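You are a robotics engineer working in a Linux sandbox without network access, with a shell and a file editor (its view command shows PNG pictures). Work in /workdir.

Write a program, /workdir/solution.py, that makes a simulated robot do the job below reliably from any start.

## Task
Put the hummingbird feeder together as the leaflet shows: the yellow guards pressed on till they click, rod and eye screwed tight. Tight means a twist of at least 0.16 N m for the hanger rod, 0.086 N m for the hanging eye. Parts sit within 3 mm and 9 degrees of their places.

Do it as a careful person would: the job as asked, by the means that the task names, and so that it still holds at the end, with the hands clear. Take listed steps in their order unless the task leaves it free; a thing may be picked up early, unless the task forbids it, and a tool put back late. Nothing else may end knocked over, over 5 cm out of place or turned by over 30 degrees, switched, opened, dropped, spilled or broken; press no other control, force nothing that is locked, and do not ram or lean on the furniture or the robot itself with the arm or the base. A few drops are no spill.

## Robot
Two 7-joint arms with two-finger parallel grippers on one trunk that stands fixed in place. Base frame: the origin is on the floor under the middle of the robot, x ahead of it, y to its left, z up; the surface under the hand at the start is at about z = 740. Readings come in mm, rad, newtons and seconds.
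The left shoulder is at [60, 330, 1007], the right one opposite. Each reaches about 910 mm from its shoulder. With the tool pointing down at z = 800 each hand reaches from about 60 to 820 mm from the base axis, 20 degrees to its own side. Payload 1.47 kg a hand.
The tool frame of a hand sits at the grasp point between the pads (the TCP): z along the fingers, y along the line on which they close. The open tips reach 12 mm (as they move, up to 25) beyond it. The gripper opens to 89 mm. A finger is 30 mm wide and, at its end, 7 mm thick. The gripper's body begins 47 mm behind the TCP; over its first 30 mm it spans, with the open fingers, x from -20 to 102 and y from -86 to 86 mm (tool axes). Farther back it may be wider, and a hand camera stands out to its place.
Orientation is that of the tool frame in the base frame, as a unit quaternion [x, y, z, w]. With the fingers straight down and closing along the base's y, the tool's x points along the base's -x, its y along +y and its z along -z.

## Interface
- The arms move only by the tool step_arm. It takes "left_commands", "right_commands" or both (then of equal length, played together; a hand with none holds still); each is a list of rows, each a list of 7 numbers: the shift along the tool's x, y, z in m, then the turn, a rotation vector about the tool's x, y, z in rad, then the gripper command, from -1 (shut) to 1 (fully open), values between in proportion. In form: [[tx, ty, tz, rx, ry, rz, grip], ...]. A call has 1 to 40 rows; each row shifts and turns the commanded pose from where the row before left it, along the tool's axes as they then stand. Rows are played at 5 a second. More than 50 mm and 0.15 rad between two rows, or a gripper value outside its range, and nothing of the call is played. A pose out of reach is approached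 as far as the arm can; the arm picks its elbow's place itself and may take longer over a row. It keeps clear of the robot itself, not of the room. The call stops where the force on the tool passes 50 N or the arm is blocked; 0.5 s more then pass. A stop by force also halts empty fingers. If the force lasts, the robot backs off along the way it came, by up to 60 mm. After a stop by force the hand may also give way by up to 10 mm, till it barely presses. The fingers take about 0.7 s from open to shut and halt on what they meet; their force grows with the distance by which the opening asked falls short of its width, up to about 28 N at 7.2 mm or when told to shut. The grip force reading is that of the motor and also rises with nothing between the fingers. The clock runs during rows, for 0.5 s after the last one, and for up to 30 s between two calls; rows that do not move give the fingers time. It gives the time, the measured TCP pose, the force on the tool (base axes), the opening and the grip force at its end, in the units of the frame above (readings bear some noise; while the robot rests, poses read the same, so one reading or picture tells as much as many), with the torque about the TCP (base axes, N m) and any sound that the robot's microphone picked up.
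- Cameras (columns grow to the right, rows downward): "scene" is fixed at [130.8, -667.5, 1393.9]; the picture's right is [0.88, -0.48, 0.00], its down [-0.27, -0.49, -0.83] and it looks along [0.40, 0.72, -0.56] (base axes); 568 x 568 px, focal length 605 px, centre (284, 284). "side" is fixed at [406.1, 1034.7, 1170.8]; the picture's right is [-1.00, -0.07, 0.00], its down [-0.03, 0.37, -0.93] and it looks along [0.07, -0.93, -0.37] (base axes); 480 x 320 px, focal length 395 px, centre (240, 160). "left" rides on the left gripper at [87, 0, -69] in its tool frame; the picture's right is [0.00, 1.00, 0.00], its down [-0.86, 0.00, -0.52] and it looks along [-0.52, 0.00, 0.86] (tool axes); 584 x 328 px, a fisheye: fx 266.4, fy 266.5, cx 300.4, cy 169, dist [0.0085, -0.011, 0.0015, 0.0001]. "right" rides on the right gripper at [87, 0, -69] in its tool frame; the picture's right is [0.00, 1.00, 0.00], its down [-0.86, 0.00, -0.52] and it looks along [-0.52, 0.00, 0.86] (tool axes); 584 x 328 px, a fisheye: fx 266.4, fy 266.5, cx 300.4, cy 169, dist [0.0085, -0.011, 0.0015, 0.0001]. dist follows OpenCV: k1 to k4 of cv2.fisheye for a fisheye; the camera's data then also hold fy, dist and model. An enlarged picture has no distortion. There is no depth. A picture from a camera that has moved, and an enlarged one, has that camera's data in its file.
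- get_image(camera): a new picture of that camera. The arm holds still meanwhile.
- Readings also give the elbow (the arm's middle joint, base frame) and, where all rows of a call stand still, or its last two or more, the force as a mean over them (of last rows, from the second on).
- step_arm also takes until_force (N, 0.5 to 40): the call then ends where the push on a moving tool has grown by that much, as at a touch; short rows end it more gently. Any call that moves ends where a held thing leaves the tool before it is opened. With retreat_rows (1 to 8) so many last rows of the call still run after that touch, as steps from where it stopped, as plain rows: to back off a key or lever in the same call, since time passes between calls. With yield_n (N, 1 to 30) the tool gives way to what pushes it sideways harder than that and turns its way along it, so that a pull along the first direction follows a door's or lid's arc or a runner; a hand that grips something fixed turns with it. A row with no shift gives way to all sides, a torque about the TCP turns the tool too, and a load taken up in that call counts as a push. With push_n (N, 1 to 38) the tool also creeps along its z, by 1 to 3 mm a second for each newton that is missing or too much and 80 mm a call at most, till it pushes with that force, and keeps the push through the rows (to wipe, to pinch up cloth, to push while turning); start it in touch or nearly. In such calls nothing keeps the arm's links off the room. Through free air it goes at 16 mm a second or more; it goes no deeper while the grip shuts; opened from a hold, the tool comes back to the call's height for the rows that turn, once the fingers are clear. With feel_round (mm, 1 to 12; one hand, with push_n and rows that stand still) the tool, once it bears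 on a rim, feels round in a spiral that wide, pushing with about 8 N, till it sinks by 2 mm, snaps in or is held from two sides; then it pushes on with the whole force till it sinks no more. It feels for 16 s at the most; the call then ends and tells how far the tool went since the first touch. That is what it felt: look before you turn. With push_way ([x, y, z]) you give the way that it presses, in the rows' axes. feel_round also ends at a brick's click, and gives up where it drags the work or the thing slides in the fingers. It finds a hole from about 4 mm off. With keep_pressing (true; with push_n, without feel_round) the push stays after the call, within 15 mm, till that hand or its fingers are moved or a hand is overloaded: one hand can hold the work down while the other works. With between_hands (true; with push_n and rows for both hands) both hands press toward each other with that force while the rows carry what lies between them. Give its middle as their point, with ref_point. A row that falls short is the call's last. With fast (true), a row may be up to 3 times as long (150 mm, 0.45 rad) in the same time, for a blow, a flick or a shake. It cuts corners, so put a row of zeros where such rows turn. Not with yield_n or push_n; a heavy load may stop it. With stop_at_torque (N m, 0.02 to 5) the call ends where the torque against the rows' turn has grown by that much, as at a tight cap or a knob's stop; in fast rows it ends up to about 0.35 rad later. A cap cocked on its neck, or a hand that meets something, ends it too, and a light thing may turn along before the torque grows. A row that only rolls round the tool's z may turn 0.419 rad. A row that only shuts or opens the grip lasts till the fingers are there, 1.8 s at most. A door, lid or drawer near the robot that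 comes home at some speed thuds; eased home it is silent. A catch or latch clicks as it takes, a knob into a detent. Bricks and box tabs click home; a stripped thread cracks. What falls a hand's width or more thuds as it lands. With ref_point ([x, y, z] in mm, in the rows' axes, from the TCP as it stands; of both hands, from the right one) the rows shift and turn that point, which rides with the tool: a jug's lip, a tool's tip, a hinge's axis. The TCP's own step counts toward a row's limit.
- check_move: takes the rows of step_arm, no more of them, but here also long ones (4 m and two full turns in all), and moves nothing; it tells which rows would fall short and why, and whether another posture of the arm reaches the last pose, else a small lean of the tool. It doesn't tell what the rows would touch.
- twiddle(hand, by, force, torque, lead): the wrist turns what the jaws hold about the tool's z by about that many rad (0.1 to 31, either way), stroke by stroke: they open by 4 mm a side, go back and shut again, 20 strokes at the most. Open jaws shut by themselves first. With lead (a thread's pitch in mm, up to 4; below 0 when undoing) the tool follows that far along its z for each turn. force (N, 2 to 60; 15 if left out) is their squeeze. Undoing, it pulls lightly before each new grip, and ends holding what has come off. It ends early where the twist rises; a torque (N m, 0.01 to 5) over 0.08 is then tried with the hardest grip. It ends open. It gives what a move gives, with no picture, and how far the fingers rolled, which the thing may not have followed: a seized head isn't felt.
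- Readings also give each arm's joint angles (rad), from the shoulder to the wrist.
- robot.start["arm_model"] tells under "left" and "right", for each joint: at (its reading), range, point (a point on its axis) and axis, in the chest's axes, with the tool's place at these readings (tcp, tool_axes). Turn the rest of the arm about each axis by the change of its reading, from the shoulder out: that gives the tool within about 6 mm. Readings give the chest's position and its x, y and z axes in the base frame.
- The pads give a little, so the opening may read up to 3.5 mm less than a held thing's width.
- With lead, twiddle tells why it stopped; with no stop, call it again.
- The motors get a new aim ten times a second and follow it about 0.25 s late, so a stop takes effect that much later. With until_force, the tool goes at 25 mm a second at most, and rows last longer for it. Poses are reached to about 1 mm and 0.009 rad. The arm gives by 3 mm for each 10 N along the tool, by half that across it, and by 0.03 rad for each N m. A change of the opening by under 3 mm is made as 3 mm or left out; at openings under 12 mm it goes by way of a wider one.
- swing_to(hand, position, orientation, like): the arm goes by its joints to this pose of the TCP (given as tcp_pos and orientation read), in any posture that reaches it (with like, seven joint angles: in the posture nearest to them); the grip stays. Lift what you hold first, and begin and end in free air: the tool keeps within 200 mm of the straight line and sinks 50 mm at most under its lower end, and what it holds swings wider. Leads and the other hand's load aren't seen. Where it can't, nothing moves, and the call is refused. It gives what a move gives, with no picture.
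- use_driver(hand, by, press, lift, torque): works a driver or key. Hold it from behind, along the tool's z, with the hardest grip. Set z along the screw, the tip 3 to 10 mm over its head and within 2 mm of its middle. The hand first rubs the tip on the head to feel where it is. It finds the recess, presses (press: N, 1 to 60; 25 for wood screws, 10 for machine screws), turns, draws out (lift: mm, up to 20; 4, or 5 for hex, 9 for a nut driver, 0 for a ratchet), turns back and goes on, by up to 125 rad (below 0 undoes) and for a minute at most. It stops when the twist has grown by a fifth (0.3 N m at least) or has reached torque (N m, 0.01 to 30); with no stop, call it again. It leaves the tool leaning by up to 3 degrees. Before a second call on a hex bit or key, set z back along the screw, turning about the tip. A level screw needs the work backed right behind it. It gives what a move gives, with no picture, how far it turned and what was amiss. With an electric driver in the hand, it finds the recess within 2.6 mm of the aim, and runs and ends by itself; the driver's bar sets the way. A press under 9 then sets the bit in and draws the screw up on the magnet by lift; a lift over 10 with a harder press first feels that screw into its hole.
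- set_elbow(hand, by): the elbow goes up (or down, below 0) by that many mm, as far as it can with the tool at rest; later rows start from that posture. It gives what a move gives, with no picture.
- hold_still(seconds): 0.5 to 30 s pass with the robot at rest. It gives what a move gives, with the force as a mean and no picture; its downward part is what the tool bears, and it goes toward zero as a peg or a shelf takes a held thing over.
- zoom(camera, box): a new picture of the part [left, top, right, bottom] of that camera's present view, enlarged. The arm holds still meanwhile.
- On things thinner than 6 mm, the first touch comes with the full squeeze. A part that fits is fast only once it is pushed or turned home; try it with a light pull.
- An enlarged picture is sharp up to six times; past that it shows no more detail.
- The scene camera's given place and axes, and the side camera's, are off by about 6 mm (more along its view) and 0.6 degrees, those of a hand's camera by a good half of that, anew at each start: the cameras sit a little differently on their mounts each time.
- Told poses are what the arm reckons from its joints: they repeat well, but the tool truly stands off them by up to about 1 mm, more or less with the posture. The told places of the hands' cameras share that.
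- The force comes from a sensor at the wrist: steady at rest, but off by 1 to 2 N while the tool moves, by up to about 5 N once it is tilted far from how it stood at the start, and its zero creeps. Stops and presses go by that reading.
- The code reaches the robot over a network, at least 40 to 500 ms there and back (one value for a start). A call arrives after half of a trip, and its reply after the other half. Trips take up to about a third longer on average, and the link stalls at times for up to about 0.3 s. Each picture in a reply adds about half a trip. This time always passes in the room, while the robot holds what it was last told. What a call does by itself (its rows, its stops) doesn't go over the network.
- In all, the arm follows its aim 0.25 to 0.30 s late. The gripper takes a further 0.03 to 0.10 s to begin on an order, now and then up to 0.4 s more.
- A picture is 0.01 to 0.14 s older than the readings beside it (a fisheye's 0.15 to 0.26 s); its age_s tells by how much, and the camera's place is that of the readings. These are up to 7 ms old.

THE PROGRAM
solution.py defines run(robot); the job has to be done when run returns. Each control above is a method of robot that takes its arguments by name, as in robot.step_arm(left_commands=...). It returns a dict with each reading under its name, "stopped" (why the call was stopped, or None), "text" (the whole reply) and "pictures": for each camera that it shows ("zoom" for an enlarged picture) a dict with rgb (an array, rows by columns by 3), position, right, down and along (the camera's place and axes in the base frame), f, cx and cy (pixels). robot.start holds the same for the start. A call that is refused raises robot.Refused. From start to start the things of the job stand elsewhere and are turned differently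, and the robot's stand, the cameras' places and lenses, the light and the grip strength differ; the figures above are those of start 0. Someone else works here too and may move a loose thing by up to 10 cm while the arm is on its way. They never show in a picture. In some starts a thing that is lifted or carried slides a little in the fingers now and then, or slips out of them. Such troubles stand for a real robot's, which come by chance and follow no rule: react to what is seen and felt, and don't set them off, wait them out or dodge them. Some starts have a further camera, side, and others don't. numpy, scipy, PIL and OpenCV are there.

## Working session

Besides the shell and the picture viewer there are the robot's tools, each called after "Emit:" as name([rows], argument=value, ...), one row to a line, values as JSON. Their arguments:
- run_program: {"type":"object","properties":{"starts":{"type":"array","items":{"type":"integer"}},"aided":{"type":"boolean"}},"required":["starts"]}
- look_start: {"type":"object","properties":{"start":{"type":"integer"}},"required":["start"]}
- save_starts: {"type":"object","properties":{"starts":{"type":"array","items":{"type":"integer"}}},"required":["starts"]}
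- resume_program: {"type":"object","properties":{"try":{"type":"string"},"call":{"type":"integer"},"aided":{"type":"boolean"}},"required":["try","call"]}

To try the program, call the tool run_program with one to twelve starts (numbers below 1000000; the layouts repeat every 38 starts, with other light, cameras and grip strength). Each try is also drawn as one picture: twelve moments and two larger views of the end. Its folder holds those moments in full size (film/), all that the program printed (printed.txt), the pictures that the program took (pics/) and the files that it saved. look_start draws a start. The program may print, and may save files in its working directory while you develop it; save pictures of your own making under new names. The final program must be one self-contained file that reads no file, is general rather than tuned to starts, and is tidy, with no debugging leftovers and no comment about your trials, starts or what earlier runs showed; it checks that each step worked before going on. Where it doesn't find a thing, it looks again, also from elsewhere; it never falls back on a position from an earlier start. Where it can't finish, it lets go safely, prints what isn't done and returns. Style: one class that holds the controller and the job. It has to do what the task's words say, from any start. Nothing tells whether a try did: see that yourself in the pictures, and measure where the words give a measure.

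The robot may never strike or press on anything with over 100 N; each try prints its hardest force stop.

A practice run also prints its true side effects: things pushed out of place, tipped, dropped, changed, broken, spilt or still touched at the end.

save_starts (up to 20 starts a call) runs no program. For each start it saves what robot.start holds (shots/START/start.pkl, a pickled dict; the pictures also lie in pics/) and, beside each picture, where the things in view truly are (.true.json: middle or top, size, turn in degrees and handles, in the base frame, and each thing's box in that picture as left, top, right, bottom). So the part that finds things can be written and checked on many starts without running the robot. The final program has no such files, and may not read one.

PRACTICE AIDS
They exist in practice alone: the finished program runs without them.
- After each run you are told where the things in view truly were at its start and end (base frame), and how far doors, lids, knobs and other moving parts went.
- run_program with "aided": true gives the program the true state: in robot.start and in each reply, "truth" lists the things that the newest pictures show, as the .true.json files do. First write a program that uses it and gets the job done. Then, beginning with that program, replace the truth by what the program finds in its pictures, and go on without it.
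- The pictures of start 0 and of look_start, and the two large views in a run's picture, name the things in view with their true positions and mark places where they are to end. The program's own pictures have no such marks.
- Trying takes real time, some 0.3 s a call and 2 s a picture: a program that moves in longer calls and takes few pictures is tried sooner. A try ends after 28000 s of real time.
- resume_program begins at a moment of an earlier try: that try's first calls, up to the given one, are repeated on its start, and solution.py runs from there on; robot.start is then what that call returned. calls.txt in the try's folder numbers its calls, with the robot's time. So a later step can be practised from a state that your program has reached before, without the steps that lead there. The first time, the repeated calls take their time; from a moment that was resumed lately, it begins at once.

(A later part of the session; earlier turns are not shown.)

```bash
cd /workdir && sed -n 1,420p src/50_job.py
```

```text
# ---------------------------------------------------------------- the job

TABLE_HEIGHT = 740.0
HOVER = 70.0                # height above a grip from which the hand looks at it
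MARGIN = 12.0               # gap kept on the way
LEAFLET_SLOPE = 0.36        # the leaflet leans back from the mat's far edge by this much for each mm of height
ATTEMPTS = 8
SIDE = {'left': 1, 'right': -1}
OTHER = {'left': 'right', 'right': 'left'}
PITCHES = (0, 15, -15, 30, -30, 42, 54)
STATIONS = ((560, 230), (470, 110), (680, 150), (470, 400), (660, 420))      # camera places on a hand's side
COVER_TOP = RIM + PLATE
ROD_FOOT = RIM + HUB_TOP

# Where each kind of part belongs within the feeder, and the height of the peg's top that it goes over.
SEATS = {
    'cover': ([frame(UP * RIM)], STUD_TOP),
    'flower': ([T @ frame([PORT_RADIUS, 0, COVER_TOP], T[:3, :3].T) for T in QUARTERS], RIM + PORT_TOP),
    'guard': ([T @ frame([PORT_RADIUS, 0, COVER_TOP + FLOWER_TOP]) for T in QUARTERS], RIM + PORT_TOP),
    'perch': ([T @ frame([POST_RADIUS, 0, COVER_TOP]) for T in QUARTERS], RIM + POST_TOP),
    'rod': ([frame(UP * ROD_FOOT)], STUD_TOP),
    'moat': ([frame(UP * (ROD_FOOT + COLLAR_TOP))], ROD_FOOT + ROD_TOP),
    'eye': ([frame(UP * (ROD_FOOT + COLLAR_TOP + MOAT_TOP))], ROD_FOOT + ROD_TOP),
}
# The screwed parts: the twist that is tight and the one to aim at (N m), the thread's pitch, and the
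# width and height of the grip that turns them down.
THREADS = {
    'rod': Record(tight=0.16, aim=0.29, lead=1.3, width=17.8, tips=COLLAR_TOP - 10),
    'eye': Record(tight=0.086, aim=0.19, lead=1.0, width=3.4, tips=26),
}
STROKES = 13                # at most, to turn a part down its thread
SEATED_TWIST = 0.06         # N m; a part that takes this much has come to its seat
STROKE_START, STROKE_END = 135.0, -125.0        # the hand's roll, in degrees
LAST_TURN = 40.0            # degrees that one grip may turn to make a part tight


class Setback(Exception):
    """A step didn't go as planned and has to be begun afresh."""


class FeederJob:
    """Drives the robot and builds the feeder. Heights are reckoned from the top of the mat."""

    def __init__(self, robot):
        self.robot, self.last = robot, robot.start
        self.floor = dict.fromkeys(HANDS, TABLE_HEIGHT + MAT_THICKNESS)
        self.mount = dict.fromkeys(HANDS)
        self.opening = dict.fromkeys(HANDS, FULLY_OPEN)
        self.held = dict.fromkeys(HANDS)
        self.aim, self.shoulder, self.wide, self.lens, self.mat_colour = {}, {}, {}, {}, {}
        for hand in HANDS:
            self.aim[hand] = self.pose(hand)
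            self.shoulder[hand] = (np.array(robot.start['chest position']) - UP * self.floor[hand]
                                   + robot.start['arm_model'][hand]['point'][0])
            picture = robot.start['pictures'][hand]
            self.wide[hand] = make_view(picture, picture['position'] - UP * self.floor[hand], None)
            self.lens[hand] = np.linalg.inv(self.pose(hand)) @ self.wide[hand].told
        self.mat = None         # the mat's middle, axes and half sizes
        self.site = None        # where the feeder is to be built
        self.feeder = None      # the frame of the basin on its site, turned as the cover is
        self.parts = []         # those at rest; seat is a mounted part's frame within the feeder
        self.strays = []        # places of patches of colour that weren't recognised
        self.idle = None        # what the turning hand's sensor read while it was free
        self.heard = ''
        self.setbacks = 0
        self.chance = np.random.default_rng(0)

    # ------------------------------------------------------------ moving

    def pose(self, hand):
        return frame(np.array(self.last[f'{hand}_tcp_pos']) - UP * self.floor[hand],
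                     Rotation.from_quat(self.last[f'{hand}_orientation']).as_matrix())

    def width(self, hand):
        return self.last[f'{hand}_gripper_width']

    def force(self, hand):
        return np.array(self.last.get(f'{hand}_mean force', self.last[f'{hand}_contact_force']), float)

    def facing(self, hand, place):
        return bearing(place[:2] - self.shoulder[hand][:2])

    def roll(self, hand, T):
        return wrap(tool_yaw(T) - self.facing(hand, T[:3, 3]))

    def between(self, hand, start, goal, pace):
        """Poses, one to a row, that lead straight from start to goal without passing the wrist's stop."""
        first, last = (np.array([*T[:3, 3], *tool_swing(T), self.facing(hand, T[:3, 3]) + self.roll(hand, T)])
                       for T in (start, goal))
        change = last - first
        count = max(np.linalg.norm(change[:3]) / pace,
                    (np.linalg.norm(change[3:6]) + np.radians(abs(change[6]))) / 0.145)
        return [frame(p[:3], Rotation.from_rotvec(p[3:6]).as_matrix() @ tool_axes(p[6]))
                for p in np.linspace(first, last, max(1, int(np.ceil(count))) + 1)[1:]]

    def follow(self, hand, poses, **stops):
        """Takes the tool through poses, a row each, and tells whether one of the stops cut that short."""
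        for first in range(0, len(poses), 40):
            rows = []
            for T in poses[first:first + 40]:
                step = np.linalg.inv(self.aim[hand]) @ T
                rows.append(np.round([*step[:3, 3] / 1000, *Rotation.from_matrix(step[:3, :3]).as_rotvec(),
                                      2 * self.opening[hand] / FULLY_OPEN - 1], 7).tolist())
                self.aim[hand] = T
            self.last = self.robot.step_arm(**{f'{hand}_commands': rows}, **stops)
            self.heard += self.last['text']
            if self.last['stopped'] or 'push_n' in stops:
                self.aim[hand] = self.pose(hand)
            if self.held[hand] and self.width(hand) < max(1.0, self.held[hand].width - 6):
                lost, self.held[hand] = self.held[hand], None
                raise Setback(f'the {lost.kind} slipped out of the fingers')
            if self.last['stopped'] and not stops:
                raise Setback(self.last['stopped'])
            if self.last['stopped']:
                return True
        return False

    def move(self, hand, *goals, pace=45.0, rest=1):
        """Moves the tool through free air, straight from goal to goal."""
        for _ in range(2):
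            poses = [self.aim[hand]]
            for goal in goals:
                poses += self.between(hand, poses[-1], goal, pace) + [goal]
            self.follow(hand, poses[1:] + poses[-1:] * (rest - 1))
            miss = np.linalg.inv(self.aim[hand]) @ self.pose(hand)
            distance, angle = np.linalg.norm(miss[:3, 3]), Rotation.from_matrix(miss[:3, :3]).magnitude()
            if distance < (1.5 if rest > 1 else 5.0) and angle < (0.012 if rest > 1 else 0.04):
                return
            self.follow(hand, poses[-1:] * 3)
            self.aim[hand], goals, rest = self.pose(hand), goals[-1:], 3
        if distance > 3.0 or angle > 0.03:
            raise Setback(f'the {hand} hand fell short of its goal')

    def settle(self, hand, goal):
        """Brings the tool to a nearby pose as exactly as the joints allow."""
        self.move(hand, goal, pace=10.0, rest=2)
        for _ in range(2):
            miss = goal[:3, 3] - self.pose(hand)[:3, 3]
            if np.hypot(*miss[:2]) > 0.35:
                self.follow(hand, [shifted(self.aim[hand], 0.7 * miss)] * 2)

    def lower(self, hand, depth, pace, force=4.0):
        """Lowers the tool by depth or until it touches, and tells whether it did touch."""
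        start = self.aim[hand]
        touched = self.follow(hand, self.between(hand, start, raised(start, -depth), pace), until_force=force)
        self.aim[hand] = raised(start, self.aim[hand][2, 3] - start[2, 3])
        return touched

    def rise(self, hand, height, pace=25.0, rest=1):
        self.move(hand, raised(self.aim[hand], height), pace=pace, rest=rest)

    def set_jaws(self, hand, opening):
        if opening != self.opening[hand]:
            self.opening[hand] = opening
            self.follow(hand, [self.aim[hand]])

    def bulk(self, hand, T):
        """The columns that the hand and its load take up in this pose."""
        movers, load = hand_columns(T, max(self.opening[hand], self.width(hand))), self.held[hand]
        return np.vstack([movers, columns(load.kind, T @ np.linalg.inv(load.hold))]) if load else movers

    def standing(self, without=None):
        """The columns of everything at rest."""
        return np.vstack([np.zeros((0, 5))] + [columns(part.kind, part.T) for part in self.parts if part is not without]
                         + [[[*place[:2], 0, 20, 12]] for place in self.strays])

    def leaflet_gap(self, movers):
        depth = (movers[:, :2] - self.mat.middle) @ self.mat.axes[:, 0] + movers[:, 4]
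        return (self.mat.half[0] + 8 + LEAFLET_SLOPE * movers[:, 2] - depth).min()

    def lifted(self, hand, T, standing=None):
        """The pose, raised as far as it takes to keep the hand and its load clear of everything."""
        movers = self.bulk(hand, T)
        sideways, above = gaps(movers, self.standing() if standing is None else standing)
        return raised(T, MARGIN - min(above[sideways < MARGIN].min(initial=MARGIN), movers[:, 2].min()))

    def cross(self, hand, goal, rest=1):
        """Takes the hand to a pose, over whatever is in the way but no higher than it must."""
        corners = [self.aim[hand], goal]
        if self.mat is not None and apart(corners[0][:3, 3], goal[:3, 3]) > 25:
            for index, T in enumerate(corners[:]):
                sweep = self.leaflet_gap(np.array([[*T[:2, 3], T[2, 3] + 40, 0, 115]]))
                if sweep < 0:
                    corners.insert(-1 if index else 1, shifted(T, np.append(sweep * self.mat.axes[:, 0], 0)))
        standing = self.standing()
        path = [T for a, b in zip(corners, corners[1:]) for T in self.between(hand, a, b, 12.0)]
        heights = [(T[2, 3], self.lifted(hand, T, standing)[2, 3]) for T in path]
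        level = max([needed for height, needed in heights if needed > height + 1], default=None)
        if level is not None:
            corners = [corners[0]] + [raised(T, max(0, level - T[2, 3])) for T in corners] + [goal]
        self.move(hand, *[b for a, b in zip(corners, corners[1:]) if not np.allclose(a, b)] or [goal], rest=rest)

    def cramp(self, hand):
        """How far the upper arm has turned out of its easy posture, in rad."""
        return np.abs(np.take(self.last[f'{hand}_joint angles'], [0, 2])).max()

    def park(self, hand):
        """Takes a hand out of the way, and its arm back to an easy posture."""
        T = frame([380, 440 * SIDE[hand], 250], tool_axes(0))
        if np.linalg.norm(self.aim[hand][:3, 3] - T[:3, 3]) > 10:
            self.cross(hand, T)
        if self.cramp(hand) > 0.7:
            self.last = self.robot.swing_to(hand=hand, position=(T[:3, 3] + UP * self.floor[hand]).tolist(),
                                            orientation=Rotation.from_matrix(T[:3, :3]).as_quat().tolist(),
                                            like=EASY_POSTURE)
            self.aim[hand] = self.pose(hand)

    def travel(self, hand, goal, rest=1):
        """Takes the hand to a pose; an arm that winds itself up on the way sets out afresh from the side."""
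        self.cross(hand, goal, rest)
        if self.cramp(hand) > 2.3:
            self.park(hand)
            self.cross(hand, goal, rest)

    def take_over(self, hand):
        """Gets a hand ready to work alone."""
        self.park(OTHER[hand])
        if self.cramp(hand) > 1.6:
            self.park(hand)

    def unwind(self, hand):
        """Rolls the wrist to the middle of its range."""
        model = self.robot.start['arm_model'][hand]
        angle = np.degrees(self.last[f'{hand}_joint angles'][6]) * np.sign(model['axis'][6][2])
        start = self.aim[hand]
        self.follow(hand, [rolled(start, -part) for part in np.linspace(0, angle, 10)])

    # ------------------------------------------------------------ looking

    def view_of(self, hand, picture):
        """A hand camera's picture. Its place is reckoned from the tool's reading, so that the two agree."""
        pose, lens, load = self.pose(hand), self.lens[hand], self.held[hand]
        view = make_view(picture, pose[:3, 3] + camera_axes(picture) @ lens[:3, :3].T @ lens[:3, 3], self.mount[hand])
        view.screens = placed(finger_solids(self.width(hand)), pose)
        view.load = placed(KINDS[load.kind].solids, self.carried(hand)) if load else []
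        return view

    def picture(self, hand):
        return self.view_of(hand, self.robot.get_image(camera=hand)['pictures'][hand])

    def zoom(self, hand, point, radius):
        wide, camera = self.wide[hand], self.pose(hand) @ self.lens[hand]
        if self.mount[hand] is not None:
            camera = camera @ self.mount[hand]
        half = wide.f * np.arctan(radius / np.linalg.norm(point - camera[:3, 3]))
        box = np.clip(project(wide, point, camera) + [[-half], [half]], 0, wide.rgb.shape[1::-1])
        if np.ptp(box, axis=0).min() < half:
            raise Setback('a thing is out of view')
        return self.view_of(hand, self.robot.zoom(camera=hand, box=box.ravel().tolist())['pictures']['zoom'])

    def carried(self, hand):
        return self.pose(hand) @ np.linalg.inv(self.held[hand].hold)

    def loose(self, kind=None):
        return [part for part in self.parts if part.seat is None and kind in (None, part.kind)]

    def mounted(self, kind=None):
        return [part for part in self.parts if part.seat is not None and kind in (None, part.kind)]

    def forget(self, part):
        self.parts = [other for other in self.parts if other is not part]

    def inside_mat(self, places):
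        """How far places lie inside the mat's edge."""
        return (self.mat.half - np.abs((places[..., :2] - self.mat.middle) @ self.mat.axes)).min(axis=-1)

    def ground(self, place, radius):
        """The height on which a thing at this place rests, and whether it can lie level there."""
        if self.mounted('cover') and apart(place, self.feeder[:3, 3]) < 88:
            return COVER_TOP, False
        depth = self.inside_mat(place)
        return (0.0 if depth > -radius / 2 else -MAT_THICKNESS), depth > 0.6 * radius + 5 or depth < -radius - 5

    def edge_beds(self, place):
        """The (height, tilt) with which a thing at this place may hang over the mat's nearest edge."""
        local = (place[:2] - self.mat.middle) @ self.mat.axes
        side = np.argmin(self.mat.half - np.abs(local))
        edge = np.cross(UP, [*self.mat.axes[:, side] * np.sign(local[side]), 0])
        return [(-MAT_THICKNESS, Rotation.from_rotvec(tilt * edge, degrees=True).as_matrix()) for tilt in (10, 19)]

    def measure_mat(self, views):
        points = []
        for hand, view in views.items():
            self.mat_colour[hand] = mat_colour(view)
            if self.mat_colour[hand] is None:
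                raise Setback('the mat is not in view')
            mask = colour_masks(view, self.mat_colour[hand])['mat'] & (sight(view, all_pixels(view))[..., 2] < -0.5)
            mask = cv2.morphologyEx(mask.astype(np.uint8), cv2.MORPH_OPEN, np.ones((5, 5), np.uint8))
            _, labels, stats, _ = cv2.connectedComponentsWithStats(mask)
            points.append(on_level(view, all_pixels(view)[labels == 1 + stats[1:, 4].argmax()], 0)[:, :2])
        points = np.vstack(points)
        axes = turn('z', wrap(cv2.minAreaRect(points.astype(np.float32))[2], 90))[:2, :2]
        low, high = np.percentile(points @ axes, [0.05, 99.95], axis=0)
        self.mat = Record(middle=axes @ (low + high) / 2, axes=axes, half=(high - low) / 2)

    def colours(self, hand, view):
        """A picture's colour masks, and under 'table' the pixels that show where parts can lie."""
        local = np.abs((on_level(view, all_pixels(view), 6)[..., :2] - self.mat.middle) @ self.mat.axes)
        return {**colour_masks(view, self.mat_colour[hand]), 'table': np.all(local < self.mat.half + (-4, 70), axis=-1)}

    def look_from(self, hand, place):
        """Sets the hand's camera high over a place, looking straight down."""
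        self.take_over(hand)
        axes = tool_axes(0, 31)
        self.travel(hand, frame([*place[:2], 335] - axes @ self.lens[hand][:3, 3], axes), rest=3)

    def examine(self, hand, kinds, place):
        """Takes a close look at a place and notes the part, of one of these kinds, that lies there."""
        size = max(KINDS[kind].size for kind in kinds)
        view = self.zoom(hand, place, size + 20 if size > 90 else 50)
        ground, level = self.ground(place, 30 if 'perch' in kinds else min(size, 25))
        view.screens += [solid for solid in self.feeder_solids(place, 80) if skin(solid)[:, 2].max() > ground + 1]
        beds = [(ground, UPRIGHT)] + ([] if level or ground > 0 else self.edge_beds(place))
        kind, T, quality = identify(view, self.colours(hand, view), kinds, unit(place - view.T[:3, 3]), beds, level)
        if quality < 0.3:
            return None
        part = Record(kind=kind, T=T, seat=None, level=level or (lean(T) < 2 and abs(T[2, 3]) < 1))
        for other in self.loose(kind):
            if apart(middle(other), middle(part)) < 0.5 * KINDS[kind].size + 5:
                self.forget(other)
        self.parts.append(part)
        if len(self.loose(kind) + self.mounted(kind)) > KINDS[kind].count:
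            self.forget(self.loose(kind)[0])
        return part

    def bare_cover(self, view):
        """The pixels in which the mounted cover should show with nothing on it."""
        bare = paint(view, [carry(cover.T, KINDS['cover'].skins[0]) for cover in self.mounted('cover')])
        for part in self.parts:
            if part.kind == 'basin':
                bare &= ~paint(view, [carry(part.T, KINDS['basin'].hulls[1])], 4)
            elif part.kind != 'cover':
                bare &= ~surroundings(view, part, 3)
        return bare

    def scan(self, hand):
        """Brings the list of loose parts up to date with a wide picture."""
        view = self.picture(hand)
        masks, pixels = self.colours(hand, view), all_pixels(view)
        drop = -sight(view, pixels)[..., 2]
        areas = ((view.T[2, 3] - 6) / view.f) ** 2 / np.maximum(drop, 0.1) ** 3
        clear = (drop > 0.6) & in_picture(view, pixels, 12) & ~paint(view, [skin(s) for s in view.screens], 3)
        taken = {id(part): surroundings(view, part, 5) for part in self.parts}
        for part in self.loose():
            drawn = outline(view, part.kind, part.T)
            shown = drawn & clear & ~np.any([drawn & False] + [m for key, m in taken.items() if key != id(part)], 0)
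            if shown.sum() > 0.7 * drawn.sum() > 20 and masks[KINDS[part.kind].colour][shown].mean() < 0.25:
                self.forget(part)
        known = np.any([clear & False] + [taken[id(part)] for part in self.parts], axis=0)
        bare = self.bare_cover(view)
        self.strays = [place for place in self.strays if not sample(clear.astype(np.uint8), project(view, place))[0]]
        for colour in ('red', 'white', 'black', 'yellow'):
            mask = (masks[colour] & masks['table'] & clear).astype(np.uint8)
            mask = cv2.morphologyEx(mask, cv2.MORPH_CLOSE if colour == 'black' else cv2.MORPH_OPEN, np.ones((3, 3)))
            count, labels = cv2.connectedComponents(mask)
            lost = colour != 'red' and colour in [KINDS[kind].colour for kind in self.missing()]
            for label in range(1, count):
                patch = (labels == label) & (~known | (bare & lost))
                area = areas[patch].sum()
                if area < (350 if colour == 'white' else 90):
                    continue
                pixel = np.average(pixels[patch], axis=0, weights=areas[patch])
                on_cover = self.ground(on_level(view, pixel, COVER_TOP + 6), 0)[0] > 0
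                place = on_level(view, pixel, 6 + COVER_TOP * on_cover)
                kinds = [kind for kind in kinds_for(colour, area) if len(self.mounted(kind)) < KINDS[kind].count]
                part = kinds and self.examine(hand, kinds, place)
                if part:
                    known |= surroundings(view, part, 5)
                    bare &= ~surroundings(view, part, 5)
                elif self.inside_mat(place) > 0:
                    self.strays.append(place)

    def missing(self):
        return [kind for kind, model in KINDS.items() if len(self.loose(kind) + self.mounted(kind)) < model.count]

    def survey(self):
        """Looks the table over, from more and more places until every part is accounted for."""
        for index, (x, y) in enumerate(STATIONS):
            for hand in sorted(HANDS, key=lambda hand: -self.aim[hand][0, 3]):
                if index == 0 or self.missing():
                    self.set_jaws(hand, 0.0 if index % 2 else FULLY_OPEN)
                    self.look_from(hand, (x, y * SIDE[hand]))
                    self.scan(hand)

    def locate(self, view, part, span):
        """Where a part that lies near its noted place truly is."""
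        all_round = part.kind not in ('cover', 'flower', 'perch', 'eye') and lean(part.T) < 45
        frames = [swung(part.T, middle(part), angle) for angle in ((0,) if all_round else range(-12, 13, 4))]
        view.screens += self.feeder_solids(middle(part), 70, lambda other: other is not part)
        T, share = refine(view, KINDS[part.kind].solids, frames, span, freedom(part.T, part.level))
        if share < 0.4:
            self.forget(part)
            raise Setback(f'the {part.kind} is not where it was')
        return T

    def feeder_solids(self, point, radius, wanted=lambda part: True):
        """Those solids of the mounted parts that come within radius of a point."""
        return [solid for part in self.mounted() if wanted(part)
                for solid, points in zip(placed(KINDS[part.kind].solids, part.T), KINDS[part.kind].skins)
                if np.linalg.norm(carry(part.T, [*points, points.mean(axis=0)]) - point, axis=1).min() < radius]

    def set_feeder(self, T):
        self.feeder = T
        for part in self.mounted():
            part.T = T @ part.seat

    def locate_feeder(self, hand, point, radius, span=6, swing=12, doubt=0):
        """Refits the feeder's frame in a picture of a point of it. It may have moved by span and turned
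        by swing degrees; with no swing, only its round middle is matched. Shifts below doubt are ignored."""
        slack = ('eye',) if swing > 12 else ('flower', 'perch', 'eye')
        view = self.zoom(hand, point, radius)
        view.screens += view.load + self.feeder_solids(point, 2 * radius, lambda part: part.kind in slack)
        solids = self.feeder_solids(point, 1.3 * radius, lambda part: part.kind not in slack)
        if not swing or not self.mounted('cover'):
            swing, axis = 0, self.feeder[:3, 3]
            solids = [solid for solid in solids if solid.form == 'lathe' and apart(solid.T[:3, 3], axis) < 1]
        frames = [swung(self.feeder, point, angle) for angle in range(-swing, swing + 1, 4)]
        T, share = refine(view, placed(solids, np.linalg.inv(self.feeder)), frames, span,
                          (2, 2, 1e-3, 1e-5, 1e-5, 0.05 if swing else 1e-5))
        if share < 0.25:
```

```bash
cd /workdir && sed -n 420,780p src/50_job.py
```

```text
        if share < 0.25:
            raise Setback('the feeder is not where it was')
        if apart(T[:3, 3], self.feeder[:3, 3]) >= doubt:
            self.set_feeder(T)

    def look_at_feeder(self, hand, span):
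        """Finds the feeder anew from high up, however it has turned."""
        self.look_from(hand, self.feeder[:3, 3] + [-70, 60 * SIDE[hand], 0])
        self.locate_feeder(hand, carry(self.feeder, UP * RIM), 110 + span, span, swing=44)

    def locate_load(self, hand, lifted):
        """Refits how the held part sits in the fingers. One that has slid since it was lifted can't be
        located well enough to go over a peg, and has to be set down and gripped anew."""
        load, T, axes = self.held[hand], self.carried(hand), self.pose(hand)[:3, :3]
        model, pinch = KINDS[load.kind], frame(load.pinch)
        view = self.zoom(hand, carry(T, UP * min(model.middle[2], 25)), min(model.size + 10, 60))
        solids, before = placed(model.solids, np.linalg.inv(pinch)), T @ pinch
        T, share = refine(view, solids, [before], 5, (2, 1, 0.02, 0.003, 0.003, 0.03), axes)
        slid = lifted and (share < 0.4 or apart(T[:3, 3], before[:3, 3]) > 1.2)
        if slid:
            frames = [nudge(before, np.radians([0, 0, 0, 0, angle, 0]), axes) for angle in range(-12, 13, 3)]
            T, share = refine(view, solids, frames, 9, (0.05, 0.5, 3, 0.005, 0.04, 0.02), axes, axes[:, 0])
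        if share > 0.35:
            load.hold = pinch @ np.linalg.inv(T) @ self.pose(hand)
        if slid or share <= 0.35:
            raise Setback(f'the {load.kind} sits badly in the fingers')

    # ------------------------------------------------------------ getting ready

    def touch_mat(self, hand):
        """Feels for the height of the mat."""
        place = self.free_spots(hand, self.shoulder[hand] + 450 * heading(-15 * SIDE[hand]), 25)[0][1]
        self.take_over(hand)
        self.set_jaws(hand, 0.0)
        above = frame(place + UP * (tip_reach(0) + 12), tool_axes(self.facing(hand, place)))
        self.travel(hand, raised(above, 30))
        self.move(hand, above, pace=15.0)
        if not self.lower(hand, 30, 1.5, force=3.0):
            raise Setback('the mat was not felt')
        error = self.pose(hand)[2, 3] - tip_reach(0)
        if abs(error) > 8:
            self.rise(hand, HOVER)
            raise Setback('something lies on the mat where it was felt for')
        self.floor[hand] += error
        self.aim[hand] = raised(self.aim[hand], -error)
        self.rise(hand, HOVER)

    def calibrate(self, hand):
        """Finds how the camera truly sits on the hand, by looking at one part from several sides."""
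        def awkwardness(part):
            distance = apart(middle(part), self.shoulder[hand])
            return (abs(distance - 470) + max(0, -SIDE[hand] * middle(part)[1]) + 60 * self.jitter()
                    + 150 * (part.kind == 'guard'))
        part = min((part for part in self.loose() if part.level and lean(part.T) < 1
                    and part.kind in ('flower', 'guard', 'perch', 'moat')), key=awkwardness, default=None)
        if part is None:
            raise Setback('there is no part to check the camera on')
        model, place = KINDS[part.kind], part.T[:3, 3]
        self.take_over(hand)
        self.set_jaws(hand, FULLY_OPEN)
        views, marks = [], []
        for roll, height, aside in ((-120, 60, 0), (-60, 80, -75), (0, 190, 0), (60, 80, 75), (120, 60, 0)):
            axes = tool_axes(self.facing(hand, place) + roll)
            self.travel(hand, self.lifted(hand, frame(middle(part) + UP * height + aside * axes[:, 1], axes)), rest=3)
            views.append(self.zoom(hand, middle(part), model.size + 26))
            marks.append(project(views[-1], self.locate(views[-1], part, 20)[:3, 3]))

        def misses(x):
            mount = nudge(np.eye(4), x[:6])
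            return np.concatenate([(project(view, place + [*x[6:], 0], view.told @ mount) - mark) / view.f
                                   * np.linalg.norm(view.told[:3, 3] - place) for view, mark in zip(views, marks)]
                                  + [x[:3] / 30, x[3:6] / 0.06])

        def scene(x, view):
            return model.solids, nudge(part.T, [*x[6:8], 0, 0, 0, x[8]]), view.told @ nudge(np.eye(4), x[:6])

        x, share = edge_fit(views, scene, [*least_squares(misses, np.zeros(8)).x, 0],
                            (3, 3, 3, 0.01, 0.01, 0.01, 2, 2, 0.1), spans=(1.0, 0.8, 0.6, 0.4), gap=0.7)
        if share < 0.4 or np.abs(misses(x[:8])).max() > 2:
            raise Setback(f'the pictures of the {hand} camera do not agree')
        self.mount[hand] = nudge(np.eye(4), x[:6])

    def look_round(self):
        views = {}
        for hand in HANDS:
            self.look_from(hand, (STATIONS[0][0], STATIONS[0][1] * SIDE[hand]))
            views[hand] = self.picture(hand)
        self.measure_mat(views)
        self.parts = []
        self.survey()

    # ------------------------------------------------------------ planning

    def jitter(self):
        """A random cost that grows with the setbacks, so that a failed plan isn't simply repeated."""
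        return self.chance.random() * min(self.setbacks, 3)

    def strain(self, hand, T):
        """How near a pose is to the ends of the arm's ranges; infinite beyond them."""
        wrist = T[:3, 3] - TOOL_LENGTH * T[:3, 2] - self.shoulder[hand]
        along = wrist @ T[:3, 2]
        stretch = np.hypot(along, np.linalg.norm(wrist - along * T[:3, 2]) - WRIST_OFFSET)
        roll, across = self.roll(hand, T), -SIDE[hand] * T[1, 3]
        if stretch > ARM_REACH or abs(roll) > ROLL_RANGE or across > 220:
            return np.inf
        return (roll / ROLL_RANGE) ** 4 + max(0, across + 50) / 100 + max(0, stretch - 600) / 30

    def pose_cost(self, hand, T, opening, standing):
        """How awkward it is to come down into a pose; infinite where that can't be done."""
        strain = max(self.strain(hand, T), self.strain(hand, raised(T, HOVER)))
        if strain == np.inf:
            return strain
        movers = hand_columns(T, opening)
        gap = min(clearance(movers, standing), self.leaflet_gap(movers) + 4)
        return strain + 12 / min(gap, 20) if gap > 1.5 and movers[:, 2].min() > -MAT_THICKNESS else np.inf

    def plan(self, part, choices, ends, hands=HANDS, standing=None):
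        """The best hand and grip to take a part to one of ends(hand, grip): (cost, tool pose, seat) triples."""
        standing = self.standing(part) if standing is None else standing
        starts = [(grip.cost + self.jitter() + self.pose_cost(hand, part.T @ grip.hold, jaw_opening(grip.width), standing),
                   hand, grip) for grip in choices for hand in hands]
        plans = []
        for cost, hand, grip in sorted((start for start in starts if start[0] < np.inf), key=lambda start: start[0]):
            best = Record(cost=min([plan.cost for plan in plans], default=np.inf), end=None)
            for extra, end, seat in ends(hand, grip):
                if cost + extra < best.cost:
                    total = cost + extra + self.pose_cost(hand, end, jaw_opening(grip.width), standing)
                    if total < best.cost:
                        best = Record(cost=total, hand=hand, part=part, grip=grip, end=end, seat=seat)
            if best.end is not None or plans:
                plans.append(best if best.end is not None else plans[-1])
            if len(plans) > 60:
                break
        return plans[-1] if plans else None

    def grips_on(self, part, pitches):
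        return grips(part, self.ground(middle(part), 0)[0] if part.seat is None else part.T[2, 3], pitches)

    def mat_grid(self, step):
        ticks = [np.arange(-half, half, step) for half in self.mat.half]
        places = self.mat.middle + np.array(list(itertools.product(*ticks))) @ self.mat.axes.T
        return np.column_stack([places, np.zeros(len(places))])

    def free_spots(self, hand, near, radius, without=None):
        """The best places on the mat, as (cost, place), for a hand to set down a thing of this radius."""
        places, standing = self.mat_grid(30), self.standing(without)
        if self.site is not None:
            standing = np.vstack([standing, [*self.site[:2], 0, 0, 115]])
        gap = (np.linalg.norm(places[:, None, :2] - standing[:, :2], axis=2) - standing[:, 4]).min(axis=1, initial=200)
        gap = np.minimum(gap, self.inside_mat(places) + 5) - radius
        reach = np.linalg.norm(places[:, :2] - self.shoulder[hand][:2], axis=1)
        costs = (100 / np.clip(gap, 1, 60) + np.linalg.norm(places - near * [1, 1, 0], axis=1) / 300
                 + np.maximum(0, np.abs(reach - 480) - 110) / 30 + np.maximum(0, -SIDE[hand] * places[:, 1]) / 100)
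        spots = [(costs[i] + self.jitter(), places[i]) for i in np.argsort(costs)[:8] if gap[i] > 5]
        if not spots:
            raise Setback('there is no free place on the mat')
        return sorted(spots, key=lambda spot: spot[0])

    def plan_shift(self, part, choices, hands=HANDS, target=None):
        """A plan to set a part down in a handy place (or on target), upright or else nearer to that."""
        model = KINDS[part.kind]
        radius = np.linalg.norm(model.points[:, :2] - model.middle[:2], axis=1).max()
        near = middle(part) if self.feeder is None else self.site
        spots = {hand: [(0, target)] if target is not None else self.free_spots(hand, near, radius + 8, part)
                 for hand in hands}
        rolls = range(-135, 136, 90 if part.kind == 'perch' else 45)     # a perch can then be gripped either way

        def ends(hand, grip):
            for (cost, place), roll in itertools.product(spots[hand], rolls):
                yield cost, frame(place, turn('z', self.facing(hand, place) + roll)) @ grip.landing, None

        for wanted, play in ((0, model.rights), (90, 7), (180, 20)):
            plan = self.plan(part, list(landings(part.kind, choices, wanted, play)), ends, hands)
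            if plan or lean(part.T) < wanted + 45:
                return plan
        return None

    def plan_mount(self, part):
        """A plan to take a part straight to one of its open seats."""
        if not part.level or lean(part.T) > 2:
            return None
        taken = [other.seat[:3, 3] for other in self.mounted(part.kind)]
        seats = [seat for seat in SEATS[part.kind][0] if all(apart(seat[:3, 3], place) > 1 for place in taken)]
        step = {'cover': 90, 'flower': 60, 'perch': 360}.get(part.kind, 30)
        seats = [seat @ frame(axes=turn('z', angle)) for seat in seats for angle in range(0, 360, step)]

        def ends(hand, grip):
            for seat in seats:
                end = self.feeder @ seat @ grip.hold
                yield (abs(self.roll(hand, end) - 110) / 40 if part.kind in THREADS else 0), end, seat

        choices = [grip for grip in self.grips_on(part, [0]) if grip.handle == 0]
        return self.plan(part, choices, ends)

    # ------------------------------------------------------------ handling

    def reach_round(self, plan):
        """Looks at a part from above, and comes down with the open jaws around it."""
        hand, part, grip = plan.hand, plan.part, plan.grip
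        model = KINDS[part.kind]
        self.set_jaws(hand, jaw_opening(grip.width))
        self.travel(hand, raised(part.T @ grip.hold, HOVER), rest=3)
        if part.seat is None:
            self.scan(hand)
            if not any(other is part for other in self.parts):
                raise Setback(f'the {part.kind} has been moved')
            if clearance(hand_columns(part.T @ grip.hold, self.opening[hand]), self.standing(part)) < 0:
                raise Setback(f'something is in the way of the {part.kind}')
        if part.seat is None or part.kind == 'perch':
            part.T = self.locate(self.zoom(hand, middle(part), min(model.size + 16, 75)), part, 10)
        else:
            self.locate_feeder(hand, carry(part.T, UP * 10), 60, swing=0)
        if part.seat is None:
            self.forget(part)
        pose = part.T @ grip.hold
        tips = self.bulk(hand, pose)[:, 2].min()
        depth = np.clip(carry(part.T, model.points)[:, 2].max() - tips + 6, 10, 40)
        self.move(hand, raised(pose, max(depth, HOVER - 15)), raised(pose, depth), pace=25.0)
        if self.lower(hand, depth, 5.0, force=5.0):
            if self.pose(hand)[2, 3] > pose[2, 3] + (2 if part.level else 6):
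                raise Setback(f'the fingers met something on the way to the {part.kind}')
            self.rise(hand, 1.0)

    def close_on(self, hand, part, width):
        self.set_jaws(hand, 0.0)
        if not -3.5 < self.width(hand) - width < 3 or self.width(hand) < 1:
            raise Setback(f'the fingers did not close on the {part.kind}')

    def pick(self, plan):
        hand, part = plan.hand, plan.part
        self.take_over(hand)
        self.reach_round(plan)
        self.close_on(hand, part, plan.grip.width)
        hold = np.linalg.inv(part.T) @ self.pose(hand)
        hold[:3, 3] += hold[:3, 1] * -(hold[:3, 1] @ (hold[:3, 3] - plan.grip.hold[:3, 3]))
        self.held[hand] = Record(kind=part.kind, hold=hold, pinch=plan.grip.pinch, width=plan.grip.width)
        if plan.seat is not None:
            self.locate_load(hand, lifted=False)
        self.rise(hand, 20, pace=10.0)

    def release(self, hand, width):
        self.held[hand] = None
        self.set_jaws(hand, jaw_opening(width))

    def set_down(self, plan):
        """Sets the held part down where planned, and looks how it came to rest."""
        hand, kind = plan.hand, plan.part.kind
        self.travel(hand, raised(plan.end, 15))
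        self.lower(hand, 27, 4.0)
        place = carry(self.carried(hand), KINDS[kind].middle)
        self.release(hand, plan.grip.width)
        self.rise(hand, HOVER + KINDS[kind].size, rest=3)
        part = self.examine(hand, [kind], np.array([*place[:2], min(place[2], 10) if kind != 'basin' else RIM]))
        if part is None:
            raise Setback(f'the {kind} is not where it was set down')
        return part

    def shift(self, part, target=None):
        plan = self.plan_shift(part, self.grips_on(part, PITCHES), target=target)
        if plan is None:
            self.make_room(part)
            return part
        self.pick(plan)
        return self.set_down(plan)

    def make_room(self, part):
        """Takes away the nearest neighbour of a part that can't be got at."""
        for other in sorted(self.loose(), key=lambda other: apart(middle(other), middle(part)))[1:4]:
            if other.kind not in ('basin', 'cover') and apart(middle(other), middle(part)) < 150:
                plan = self.plan_shift(other, self.grips_on(other, PITCHES))
                if plan:
                    self.pick(plan)
                    self.set_down(plan)
                    return
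        raise Setback(f'the {part.kind} cannot be reached')

    def find(self, kind):
        if not self.loose(kind):
            self.survey()
        if not self.loose(kind):
            raise Setback(f'no loose {kind} is to be seen')
        return min(self.loose(kind), key=lambda part: -middle(part)[1] * (1 if kind == 'guard' else -1)
                   + 200 * self.jitter())

    def put_on(self, hand, seat):
        """Lowers the held part over its peg, as far as it goes by itself."""
        def sunk():
            return goal[2, 3] + entry - self.pose(hand)[2, 3]

        kind = self.held[hand].kind
        entry = SEATS[kind][1] - seat[2, 3]
        depth = 4.0 if kind in THREADS else entry - (1.5 if kind == 'guard' else 0)
        radius = max(KINDS[kind].beads[0, 4], PAD_HALF)
        for attempt in range(3):
            goal = self.feeder @ seat @ self.held[hand].hold
            outward = goal[:3, 1] * np.sign(goal[1, 1] * SIDE[hand])
            aside = -radius * goal[:3, 0] if radius < 40 else (radius + 40) * outward
            self.travel(hand, self.lifted(hand, shifted(raised(goal, entry + 14), aside)), rest=3)
            self.locate_load(hand, lifted=True)
            self.locate_feeder(hand, carry(self.feeder @ seat, UP * (entry - 8)), 50,
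                               swing=0 if kind in ('rod', 'moat', 'eye') else 12, doubt=5 if kind == 'cover' else 0)
            goal = self.feeder @ seat @ self.held[hand].hold
            self.move(hand, raised(goal, max(entry + 8, self.aim[hand][2, 3] - goal[2, 3])), pace=25.0)
            self.settle(hand, raised(goal, entry + 5))
            self.lower(hand, depth + 7, 2.0)
            if sunk() < depth - 2:
                self.lower(hand, depth + 2 - sunk(), 2.0, force=8.0)
            if sunk() < depth - 2 and attempt:
                self.follow(hand, [self.aim[hand]] * 3, push_n=8, feel_round=4)
            if sunk() >= depth - 2:
                return
            self.rise(hand, max(sunk(), 0) + 10, pace=8.0)
        raise Setback(f'the {kind} does not go over its peg')

    def bring(self, kind):
        """Takes a loose part of this kind to its seat, and gives it with the hand that still holds it."""
        part = self.find(kind)
        for _ in range(5):
            plan = self.plan_mount(part)
            if plan:
                if kind == 'cover':     # once in the hand, it hides most of the basin
                    self.take_over(plan.hand)
                    self.travel(plan.hand, raised(plan.end, HOVER), rest=3)
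                    self.locate_feeder(plan.hand, carry(self.feeder, UP * RIM), 100, span=12)
                self.pick(plan)
                self.put_on(plan.hand, plan.seat)
                part = Record(kind=kind, T=self.feeder @ plan.seat, seat=plan.seat, level=True, fast=False)
                self.parts.append(part)
                self.held[plan.hand] = None
                return plan.hand, part, plan.grip
            part = self.shift(part)
        raise Setback(f'the {kind} cannot be taken to its seat')

    def check_seat(self, hand, part):
        """Looks whether a part sits where it belongs; one that doesn't counts as loose again."""
        self.locate_feeder(hand, carry(part.T, UP * 5), 60, swing=0 if part.kind == 'moat' else 12)
        if part.kind == 'cover':
            return
        T = self.locate(self.zoom(hand, middle(part), KINDS[part.kind].size + 16), part, 8)
        if apart(T[:3, 3], part.T[:3, 3]) > 2.2:
            self.forget(part)
            raise Setback(f'the {part.kind} does not sit in its place')

    # ------------------------------------------------------------ the steps

    def place_basin(self):
        """Clears a site that both hands reach, and sets the basin on it."""
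        def crowding(places, part):
            room = {'cover': 92, 'flower': 104, 'guard': 104, 'eye': 140}.get(part.kind, 124)
            standing = columns(part.kind, part.T)
            return (np.linalg.norm(places[:, None, :2] - standing[:, :2], axis=2) - standing[:, 4]).min(axis=1) < room

        basin = self.find('basin')
        places = np.vstack([basin.T[:3, 3] * [1, 1, 0], self.mat_grid(10)])
        reach = np.max([np.linalg.norm(places[:, :2] - self.shoulder[hand][:2], axis=1) for hand in HANDS], axis=0)
        distance = np.linalg.norm(places - places[0], axis=1)
        costs = (distance / 300 + (distance > 0) + np.abs(places[:, 1]) / 150 + np.maximum(0, reach - 590) / 30
                 + sum(crowding(places, part) * (4 if part.kind == 'cover' else 1.5)
                       for part in self.loose() if part is not basin))
        fit = (reach < 615) & (self.inside_mat(places) > 75) & (np.abs(places[:, 1]) < 110) & (places[:, 0] > 420)
        self.site = places[np.where(fit, costs, costs + 1000 + reach).argmin()]
```

```bash
cd /workdir && sed -n 780,1100p src/50_job.py
```

```text
        self.site = places[np.where(fit, costs, costs + 1000 + reach).argmin()]
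        for _ in range(8):
            blockers = [part for part in self.loose() if part.kind != 'basin' and crowding(self.site[None], part)[0]]
            if blockers:
                self.shift(blockers[0])
            elif apart(self.find('basin').T[:3, 3], self.site) > 8:
                self.shift(self.find('basin'), self.site)
            else:
                basin = self.find('basin')
                basin.seat = np.eye(4)
                self.set_feeder(frame(basin.T[:3, 3] * [1, 1, 0], turn('z', 45)))
                return
        raise Setback('the basin is not on its site')

    def add(self, kind, count):
        """Sees to it that so many parts of this kind sit on the feeder."""
        if self.feeder is None:
            self.place_basin()
        while len(self.mounted(kind)) < count:
            self.heard = ''
            hand, part, grip = self.bring(kind)
            self.release(hand, grip.width)
            self.rise(hand, HOVER, rest=3)
            self.check_seat(hand, part)
            part.fast = kind != 'guard' or 'snap' in self.heard
        for part in self.mounted(kind):
            if not part.fast:
                self.click(part)

    def reach_for(self, hands, poses, opening, standing):
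        """The hand and the pose, of those given, that are the least awkward."""
        cost, hand, pose = min(((self.pose_cost(hand, T, opening, standing) + self.jitter(), hand, T)
                                for hand in hands for T in poses), key=lambda choice: choice[0])
        if cost == np.inf:
            raise Setback('there is no room for the hand')
        return hand, pose

    def press(self, hand, force, until=None):
        """Builds up a downward push in small steps, giving way sideways, until a sound is heard."""
        self.follow(hand, [self.aim[hand]] * 2)
        zero, self.heard = self.force(hand), ''
        for _ in range(16):
            push = self.force(hand) - zero
            if push[2] > force - 1.5 or (until and until in self.heard):
                return
            step = np.array([*np.clip(0.2 * push[:2], -1, 1), -np.clip((force - push[2]) / 2, 1, 3)])
            self.follow(hand, [shifted(self.aim[hand], step / 2)] + [shifted(self.aim[hand], step)] * 3)

    def click(self, guard):
        """Presses a guard home with the shut fingertips."""
        top = carry(guard.T, UP * (GUARD_TOP + 1.5 + tip_reach(0)))
        hand, pose = self.reach_for(HANDS, [frame(top, tool_axes(yaw)) for yaw in range(0, 360, 15)], 0,
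                                    self.standing(guard))
        self.take_over(hand)
        self.set_jaws(hand, 0.0)
        self.travel(hand, raised(pose, 14))
        self.move(hand, raised(pose, 3), pace=8.0)
        self.press(hand, 39, until='snap')
        guard.fast = 'snap' in self.heard
        self.move(hand, raised(pose, 3), raised(pose, 30), pace=12.0)
        if not guard.fast:
            raise Setback('a guard did not click')

    def wind(self, hand, part, sweep, rate, centre):
        """Presses on the gripped part and turns it clockwise about centre, by rate degrees in each row.
        Tells whether the twist rose on the way."""
        start, lead = raised(self.aim[hand], -3.5), THREADS[part.kind].lead
        self.follow(hand, [raised(start, 1.5), start])
        angles = np.linspace(0, sweep, max(1, int(np.ceil(sweep / rate))) + 1)[1:]
        rose = self.follow(hand, [raised(swung(start, centre, -angle), -lead * angle / 360) for angle in angles],
                           stop_at_torque=SEATED_TWIST)
        self.note_turn(hand, part)
        if not rose:
            self.follow(hand, [raised(self.aim[hand], 3.0)])
        return rose

    def note_turn(self, hand, part):
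        """Notes that a screwed part is turned as the hand that grips it."""
        part.T = frame(part.T[:3, 3], turn('z', tool_yaw(self.pose(hand))))
        part.seat = np.linalg.inv(self.feeder) @ part.T

    def grip_from_above(self, hand, part):
        """Grips a part on its thread, with the tool along its axis and as much turn to go as may be."""
        thread, facing = THREADS[part.kind], self.facing(hand, part.T[:3, 3])
        self.set_jaws(hand, 38.0)
        for extra in (0, 60, 120):      # the eye's ring may have turned unseen
            ring = (STROKE_START + facing - bearing(part.T[:, 0]) - extra) % 180
            roll = STROKE_START - (ring if part.kind == 'eye' else 0)
            pose = frame(carry(part.T, UP * (thread.tips + tip_reach(thread.width))), tool_axes(facing + roll))
            if apart(self.aim[hand][:3, 3], pose[:3, 3]) > 10:
                self.travel(hand, raised(pose, HOVER))
            start, back = self.aim[hand], roll - self.roll(hand, self.aim[hand])
            self.follow(hand, [rolled(start, angle) for angle in np.linspace(0, back, 2 + int(abs(back) / 23))[1:]])
            self.move(hand, pose, pace=15.0, rest=3)
            self.locate_feeder(hand, carry(part.T, UP * (20 if part.kind == 'rod' else -10)), 60, span=9, swing=0)
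            self.settle(hand, frame([*part.T[:2, 3], pose[2, 3]], pose[:3, :3]))
            self.tare(hand, part)
            self.set_jaws(hand, 0.0)
            if max(1, thread.width - 3.5) < self.width(hand) < thread.width + 3:
                return
            self.set_jaws(hand, 38.0)
        self.forget(part)
        raise Setback(f'the {part.kind} is not on its thread')

    def screw_down(self, hand, part):
        """Turns a part down its thread, stroke by stroke, until the twist rises twice running."""
        def to_go():
            return self.roll(hand, self.aim[hand]) - STROKE_END

        for _ in range(STROKES):
            self.grip_from_above(hand, part)
            while to_go() > 0 and self.wind(hand, part, to_go(), 12, self.aim[hand][:3, 3]):
                if self.wind(hand, part, 20, 4, self.aim[hand][:3, 3]):
                    self.set_jaws(hand, 38.0)
                    return
        raise Setback(f'the {part.kind} does not come to its seat')

    def tare(self, hand, part):
        """Notes what the sensor of a free hand reads."""
        self.idle = Record(force=self.force(hand), twist=0.0)
        self.idle.twist = self.twist_felt(hand, part)

    def twist_felt(self, hand, part):
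        """The twist on the hand about a part's axis. The sensor's false force acts at the sensor itself."""
        tool, sensor = (carry(self.pose(hand), [np.zeros(3), SENSOR]) - part.T[:3, 3]) / 1000
        moment = self.last[f'{hand}_moment'] + np.cross(tool, self.force(hand)) - np.cross(sensor, self.idle.force)
        return moment[2] - self.idle.twist

    def twist_tight(self, hand, part):
        """Turns the gripped part on in small steps until it is well tight, and lets go of it. Tells
        whether another grip is worth while."""
        thread, twists, turned = THREADS[part.kind], [0.0, 0.0], 0.0
        while min(twists[-2:]) < thread.aim and twists[-1] < 1.15 * thread.aim and turned < LAST_TURN:
            step = np.clip(30 * (thread.aim - twists[-1]), 1.0, 5.0)
            self.follow(hand, [swung(self.aim[hand], part.T[:3, 3], -step)] * 3)
            twists.append(self.twist_felt(hand, part))
            turned += step
        self.note_turn(hand, part)
        self.follow(hand, [raised(self.aim[hand], self.pose(hand)[2, 3] - self.aim[hand][2, 3])])
        self.set_jaws(hand, 38.0)
        self.follow(hand, [self.aim[hand]] * 2)
        twist = np.mean(sorted(twists)[-2:]) - max(0.0, self.twist_felt(hand, part))
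        part.fast = part.fast or twist > 1.3 * thread.tight
        return SEATED_TWIST < twist < 0.85 * thread.aim

    def holding_poses(self, hand):
        """Poses in which a hand presses on the cover between two flowers, leaning out to its own side."""
        for way, skew in itertools.product(bearing(self.feeder[:, 0]) + np.arange(45, 360, 90), (0, -20, 20)):
            if abs(wrap(way + skew - 90 * SIDE[hand])) < 60:
                corner = self.feeder[:3, 3] + 54 * heading(way) + UP * (COVER_TOP + 2)
                axes = tool_axes(way + skew, -30)
                yield abs(skew) / 20, frame(corner - axes @ [PAD_HALF, 0, tip_reach(0)], axes)

    def plan_tightening(self, rod):
        """A plan for one hand to grip the rod's nut from aside; rest is where the other holds the feeder."""
        def ends(_, grip):
            return [(0, swung(rod.T @ grip.hold, rod.T[:3, 3], -LAST_TURN), None)]

        plans, choices = [], [grip for grip in self.grips_on(rod, [-30])      # the wrist has to pass the rod's top
                              if grip.handle == 1 and np.hypot(*grip.hold[:2, 3]) > 12]
        for hand in HANDS:
            handy = [grip for grip in choices
                     if abs(wrap(tool_yaw(rod.T @ grip.hold) - 90 * SIDE[hand] - LAST_TURN / 2)) < 50]
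            for extra, rest in self.holding_poses(OTHER[hand]):
                extra += self.pose_cost(OTHER[hand], rest, 0, self.standing())
                plan = extra < np.inf and self.plan(rod, handy, ends, [hand],
                                                    np.vstack([self.standing(rod), hand_columns(rest, 0)]))
                if plan:
                    plans.append(Record(**{**vars(plan), 'cost': plan.cost + extra, 'rest': rest}))
        if not plans:
            raise Setback('there is no room to tighten the rod')
        return min(plans, key=lambda plan: plan.cost)

    def tighten_rod(self, hand, rod):
        """Twists the rod tight by its nut, while the other hand keeps the feeder from turning."""
        self.rise(hand, HOVER)
        self.look_at_feeder(hand, 20)
        plan = self.plan_tightening(rod)
        hand, holder = plan.hand, OTHER[plan.hand]
        self.take_over(hand)
        self.reach_round(plan)
        start = self.aim[hand]
        self.set_jaws(holder, 0.0)
        self.travel(holder, raised(plan.rest, HOVER))
        self.move(holder, raised(plan.rest, 2), pace=15.0)
        self.press(holder, 24)
        for _ in range(3):
            self.move(hand, start, rest=2)
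            self.tare(hand, rod)
            self.close_on(hand, rod, plan.grip.width)
            if not self.twist_tight(hand, rod):
                break
        self.move(holder, raised(plan.rest, 3), raised(plan.rest, HOVER), pace=15.0)
        self.park(holder)
        self.rise(hand, HOVER + 40)

    def tighten_eye(self, hand, eye):
        """Twists the eye tight by its ring, pressing so that the feeder doesn't turn along."""
        for force in (18, 22, 22):
            self.grip_from_above(hand, eye)
            self.press(hand, force)
            if not self.twist_tight(hand, eye):
                break
        self.rise(hand, HOVER)

    def screw_on(self, kind):
        if self.mounted(kind):
            hand, part = self.nearer_hand(), self.mounted(kind)[0]
            self.take_over(hand)
        else:
            hand, part, _ = self.bring(kind)
            self.wind(hand, part, self.roll(hand, self.aim[hand]) - STROKE_END, 8, part.T[:3, 3])
        self.screw_down(hand, part)
        (self.tighten_rod if kind == 'rod' else self.tighten_eye)(hand, part)
        if not part.fast:
            raise Setback(f'the {kind} did not get tight')

    def nearer_hand(self):
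        return 'left' if self.feeder[1, 3] + 40 * (self.jitter() - self.jitter()) > 0 else 'right'

    def inspect(self):
        """Looks at every part on the feeder once more, and turns back a perch that has crept round."""
        self.look_at_feeder(self.nearer_hand(), 20)
        for perch in self.mounted('perch'):
            plan = self.plan(perch, [grip for grip in self.grips_on(perch, [0]) if grip.handle == 0],
                             lambda _, grip: [(0, perch.T @ grip.hold, None)])
            if plan is None:
                continue
            hand = plan.hand
            self.take_over(hand)
            self.set_jaws(hand, jaw_opening(plan.grip.width))
            for _ in range(3):
                self.travel(hand, raised(perch.T @ plan.grip.hold, HOVER), rest=3)
                self.locate_feeder(hand, carry(perch.T, [-25, 0, 5]), 70)
                T = self.locate(self.zoom(hand, middle(perch), 45), perch, 5)
                if abs(wrap(bearing(T[:, 0]) - bearing(perch.T[:, 0]))) < 5:
                    break
                self.reach_round(plan)
                self.close_on(hand, perch, plan.grip.width)
                self.move(hand, self.feeder @ perch.seat @ plan.grip.hold)
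                self.release(hand, plan.grip.width)
                self.set_feeder(self.feeder)

    # ------------------------------------------------------------ the whole

    def let_go(self):
        """Frees both hands: what they hold is set down on the mat."""
        for hand in HANDS:
            load = self.held[hand]
            if not load:
                self.set_jaws(hand, min(FULLY_OPEN, self.width(hand) + 12) if self.width(hand) > 1 else 0.0)
            if self.mat is not None and self.aim[hand][2, 3] < 245:
                self.follow(hand, self.between(hand, self.aim[hand], raised(self.aim[hand], 40), 10.0))
        for hand in HANDS:
            load = self.held[hand]
            if load:
                part = Record(kind=load.kind, T=self.carried(hand))
                plan = self.plan_shift(part, [Record(hold=load.hold, width=load.width, cost=0)], [hand])
                if plan is None:
                    raise Setback(f'there is nowhere to set the {load.kind} down')
                self.set_down(plan)

    def recover(self):
        self.let_go()
        if self.mounted('cover'):
            self.look_at_feeder(self.nearer_hand(), 110)
        else:       # the bare basin is looked for like any loose part
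            self.parts, self.feeder = self.loose(), None
        if self.mat is not None:
            self.survey()

    def persist(self, step, *details):
        """Does a step, and after a setback puts things in order and tries again."""
        for self.setbacks in range(ATTEMPTS):
            try:
                if self.setbacks:
                    self.recover()
                return step(*details)
            except (Setback, self.robot.Refused) as setback:
                print(f'Setback: {setback}.')
        raise Setback('too many setbacks')

    def steps(self):
        yield 'looking round', self.look_round
        for hand in HANDS:
            yield f'feeling for the mat with the {hand} hand', self.touch_mat, hand
            yield f'checking the {hand} camera', self.calibrate, hand
        yield 'looking round again', self.look_round
        yield 'the basin', self.place_basin
        for kind in ('cover', 'flower', 'guard', 'perch', 'rod', 'moat', 'eye'):
            for count in range(1, KINDS[kind].count + 1):
                name = f'{kind} {count}' if KINDS[kind].count > 1 else f'the {kind}'
                yield (name, self.screw_on, kind) if kind in THREADS else (name, self.add, kind, count)
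        yield 'the last check', self.inspect

    def run(self):
        to_do = list(self.steps())
        try:
            for hand in HANDS:
                self.unwind(hand)
            while to_do:
                self.persist(*to_do[0][1:])
                to_do.pop(0)
        except Setback:
            print('Not done: ' + ', '.join(step[0] for step in to_do) + '.')
        else:
            print('The feeder is put together.')
        try:
            self.let_go()
            for hand in HANDS:
                self.park(hand)
        except (Setback, self.robot.Refused) as setback:
            print(f'The hands could not be cleared: {setback}.')


def run(robot):
    FeederJob(robot).run()
```

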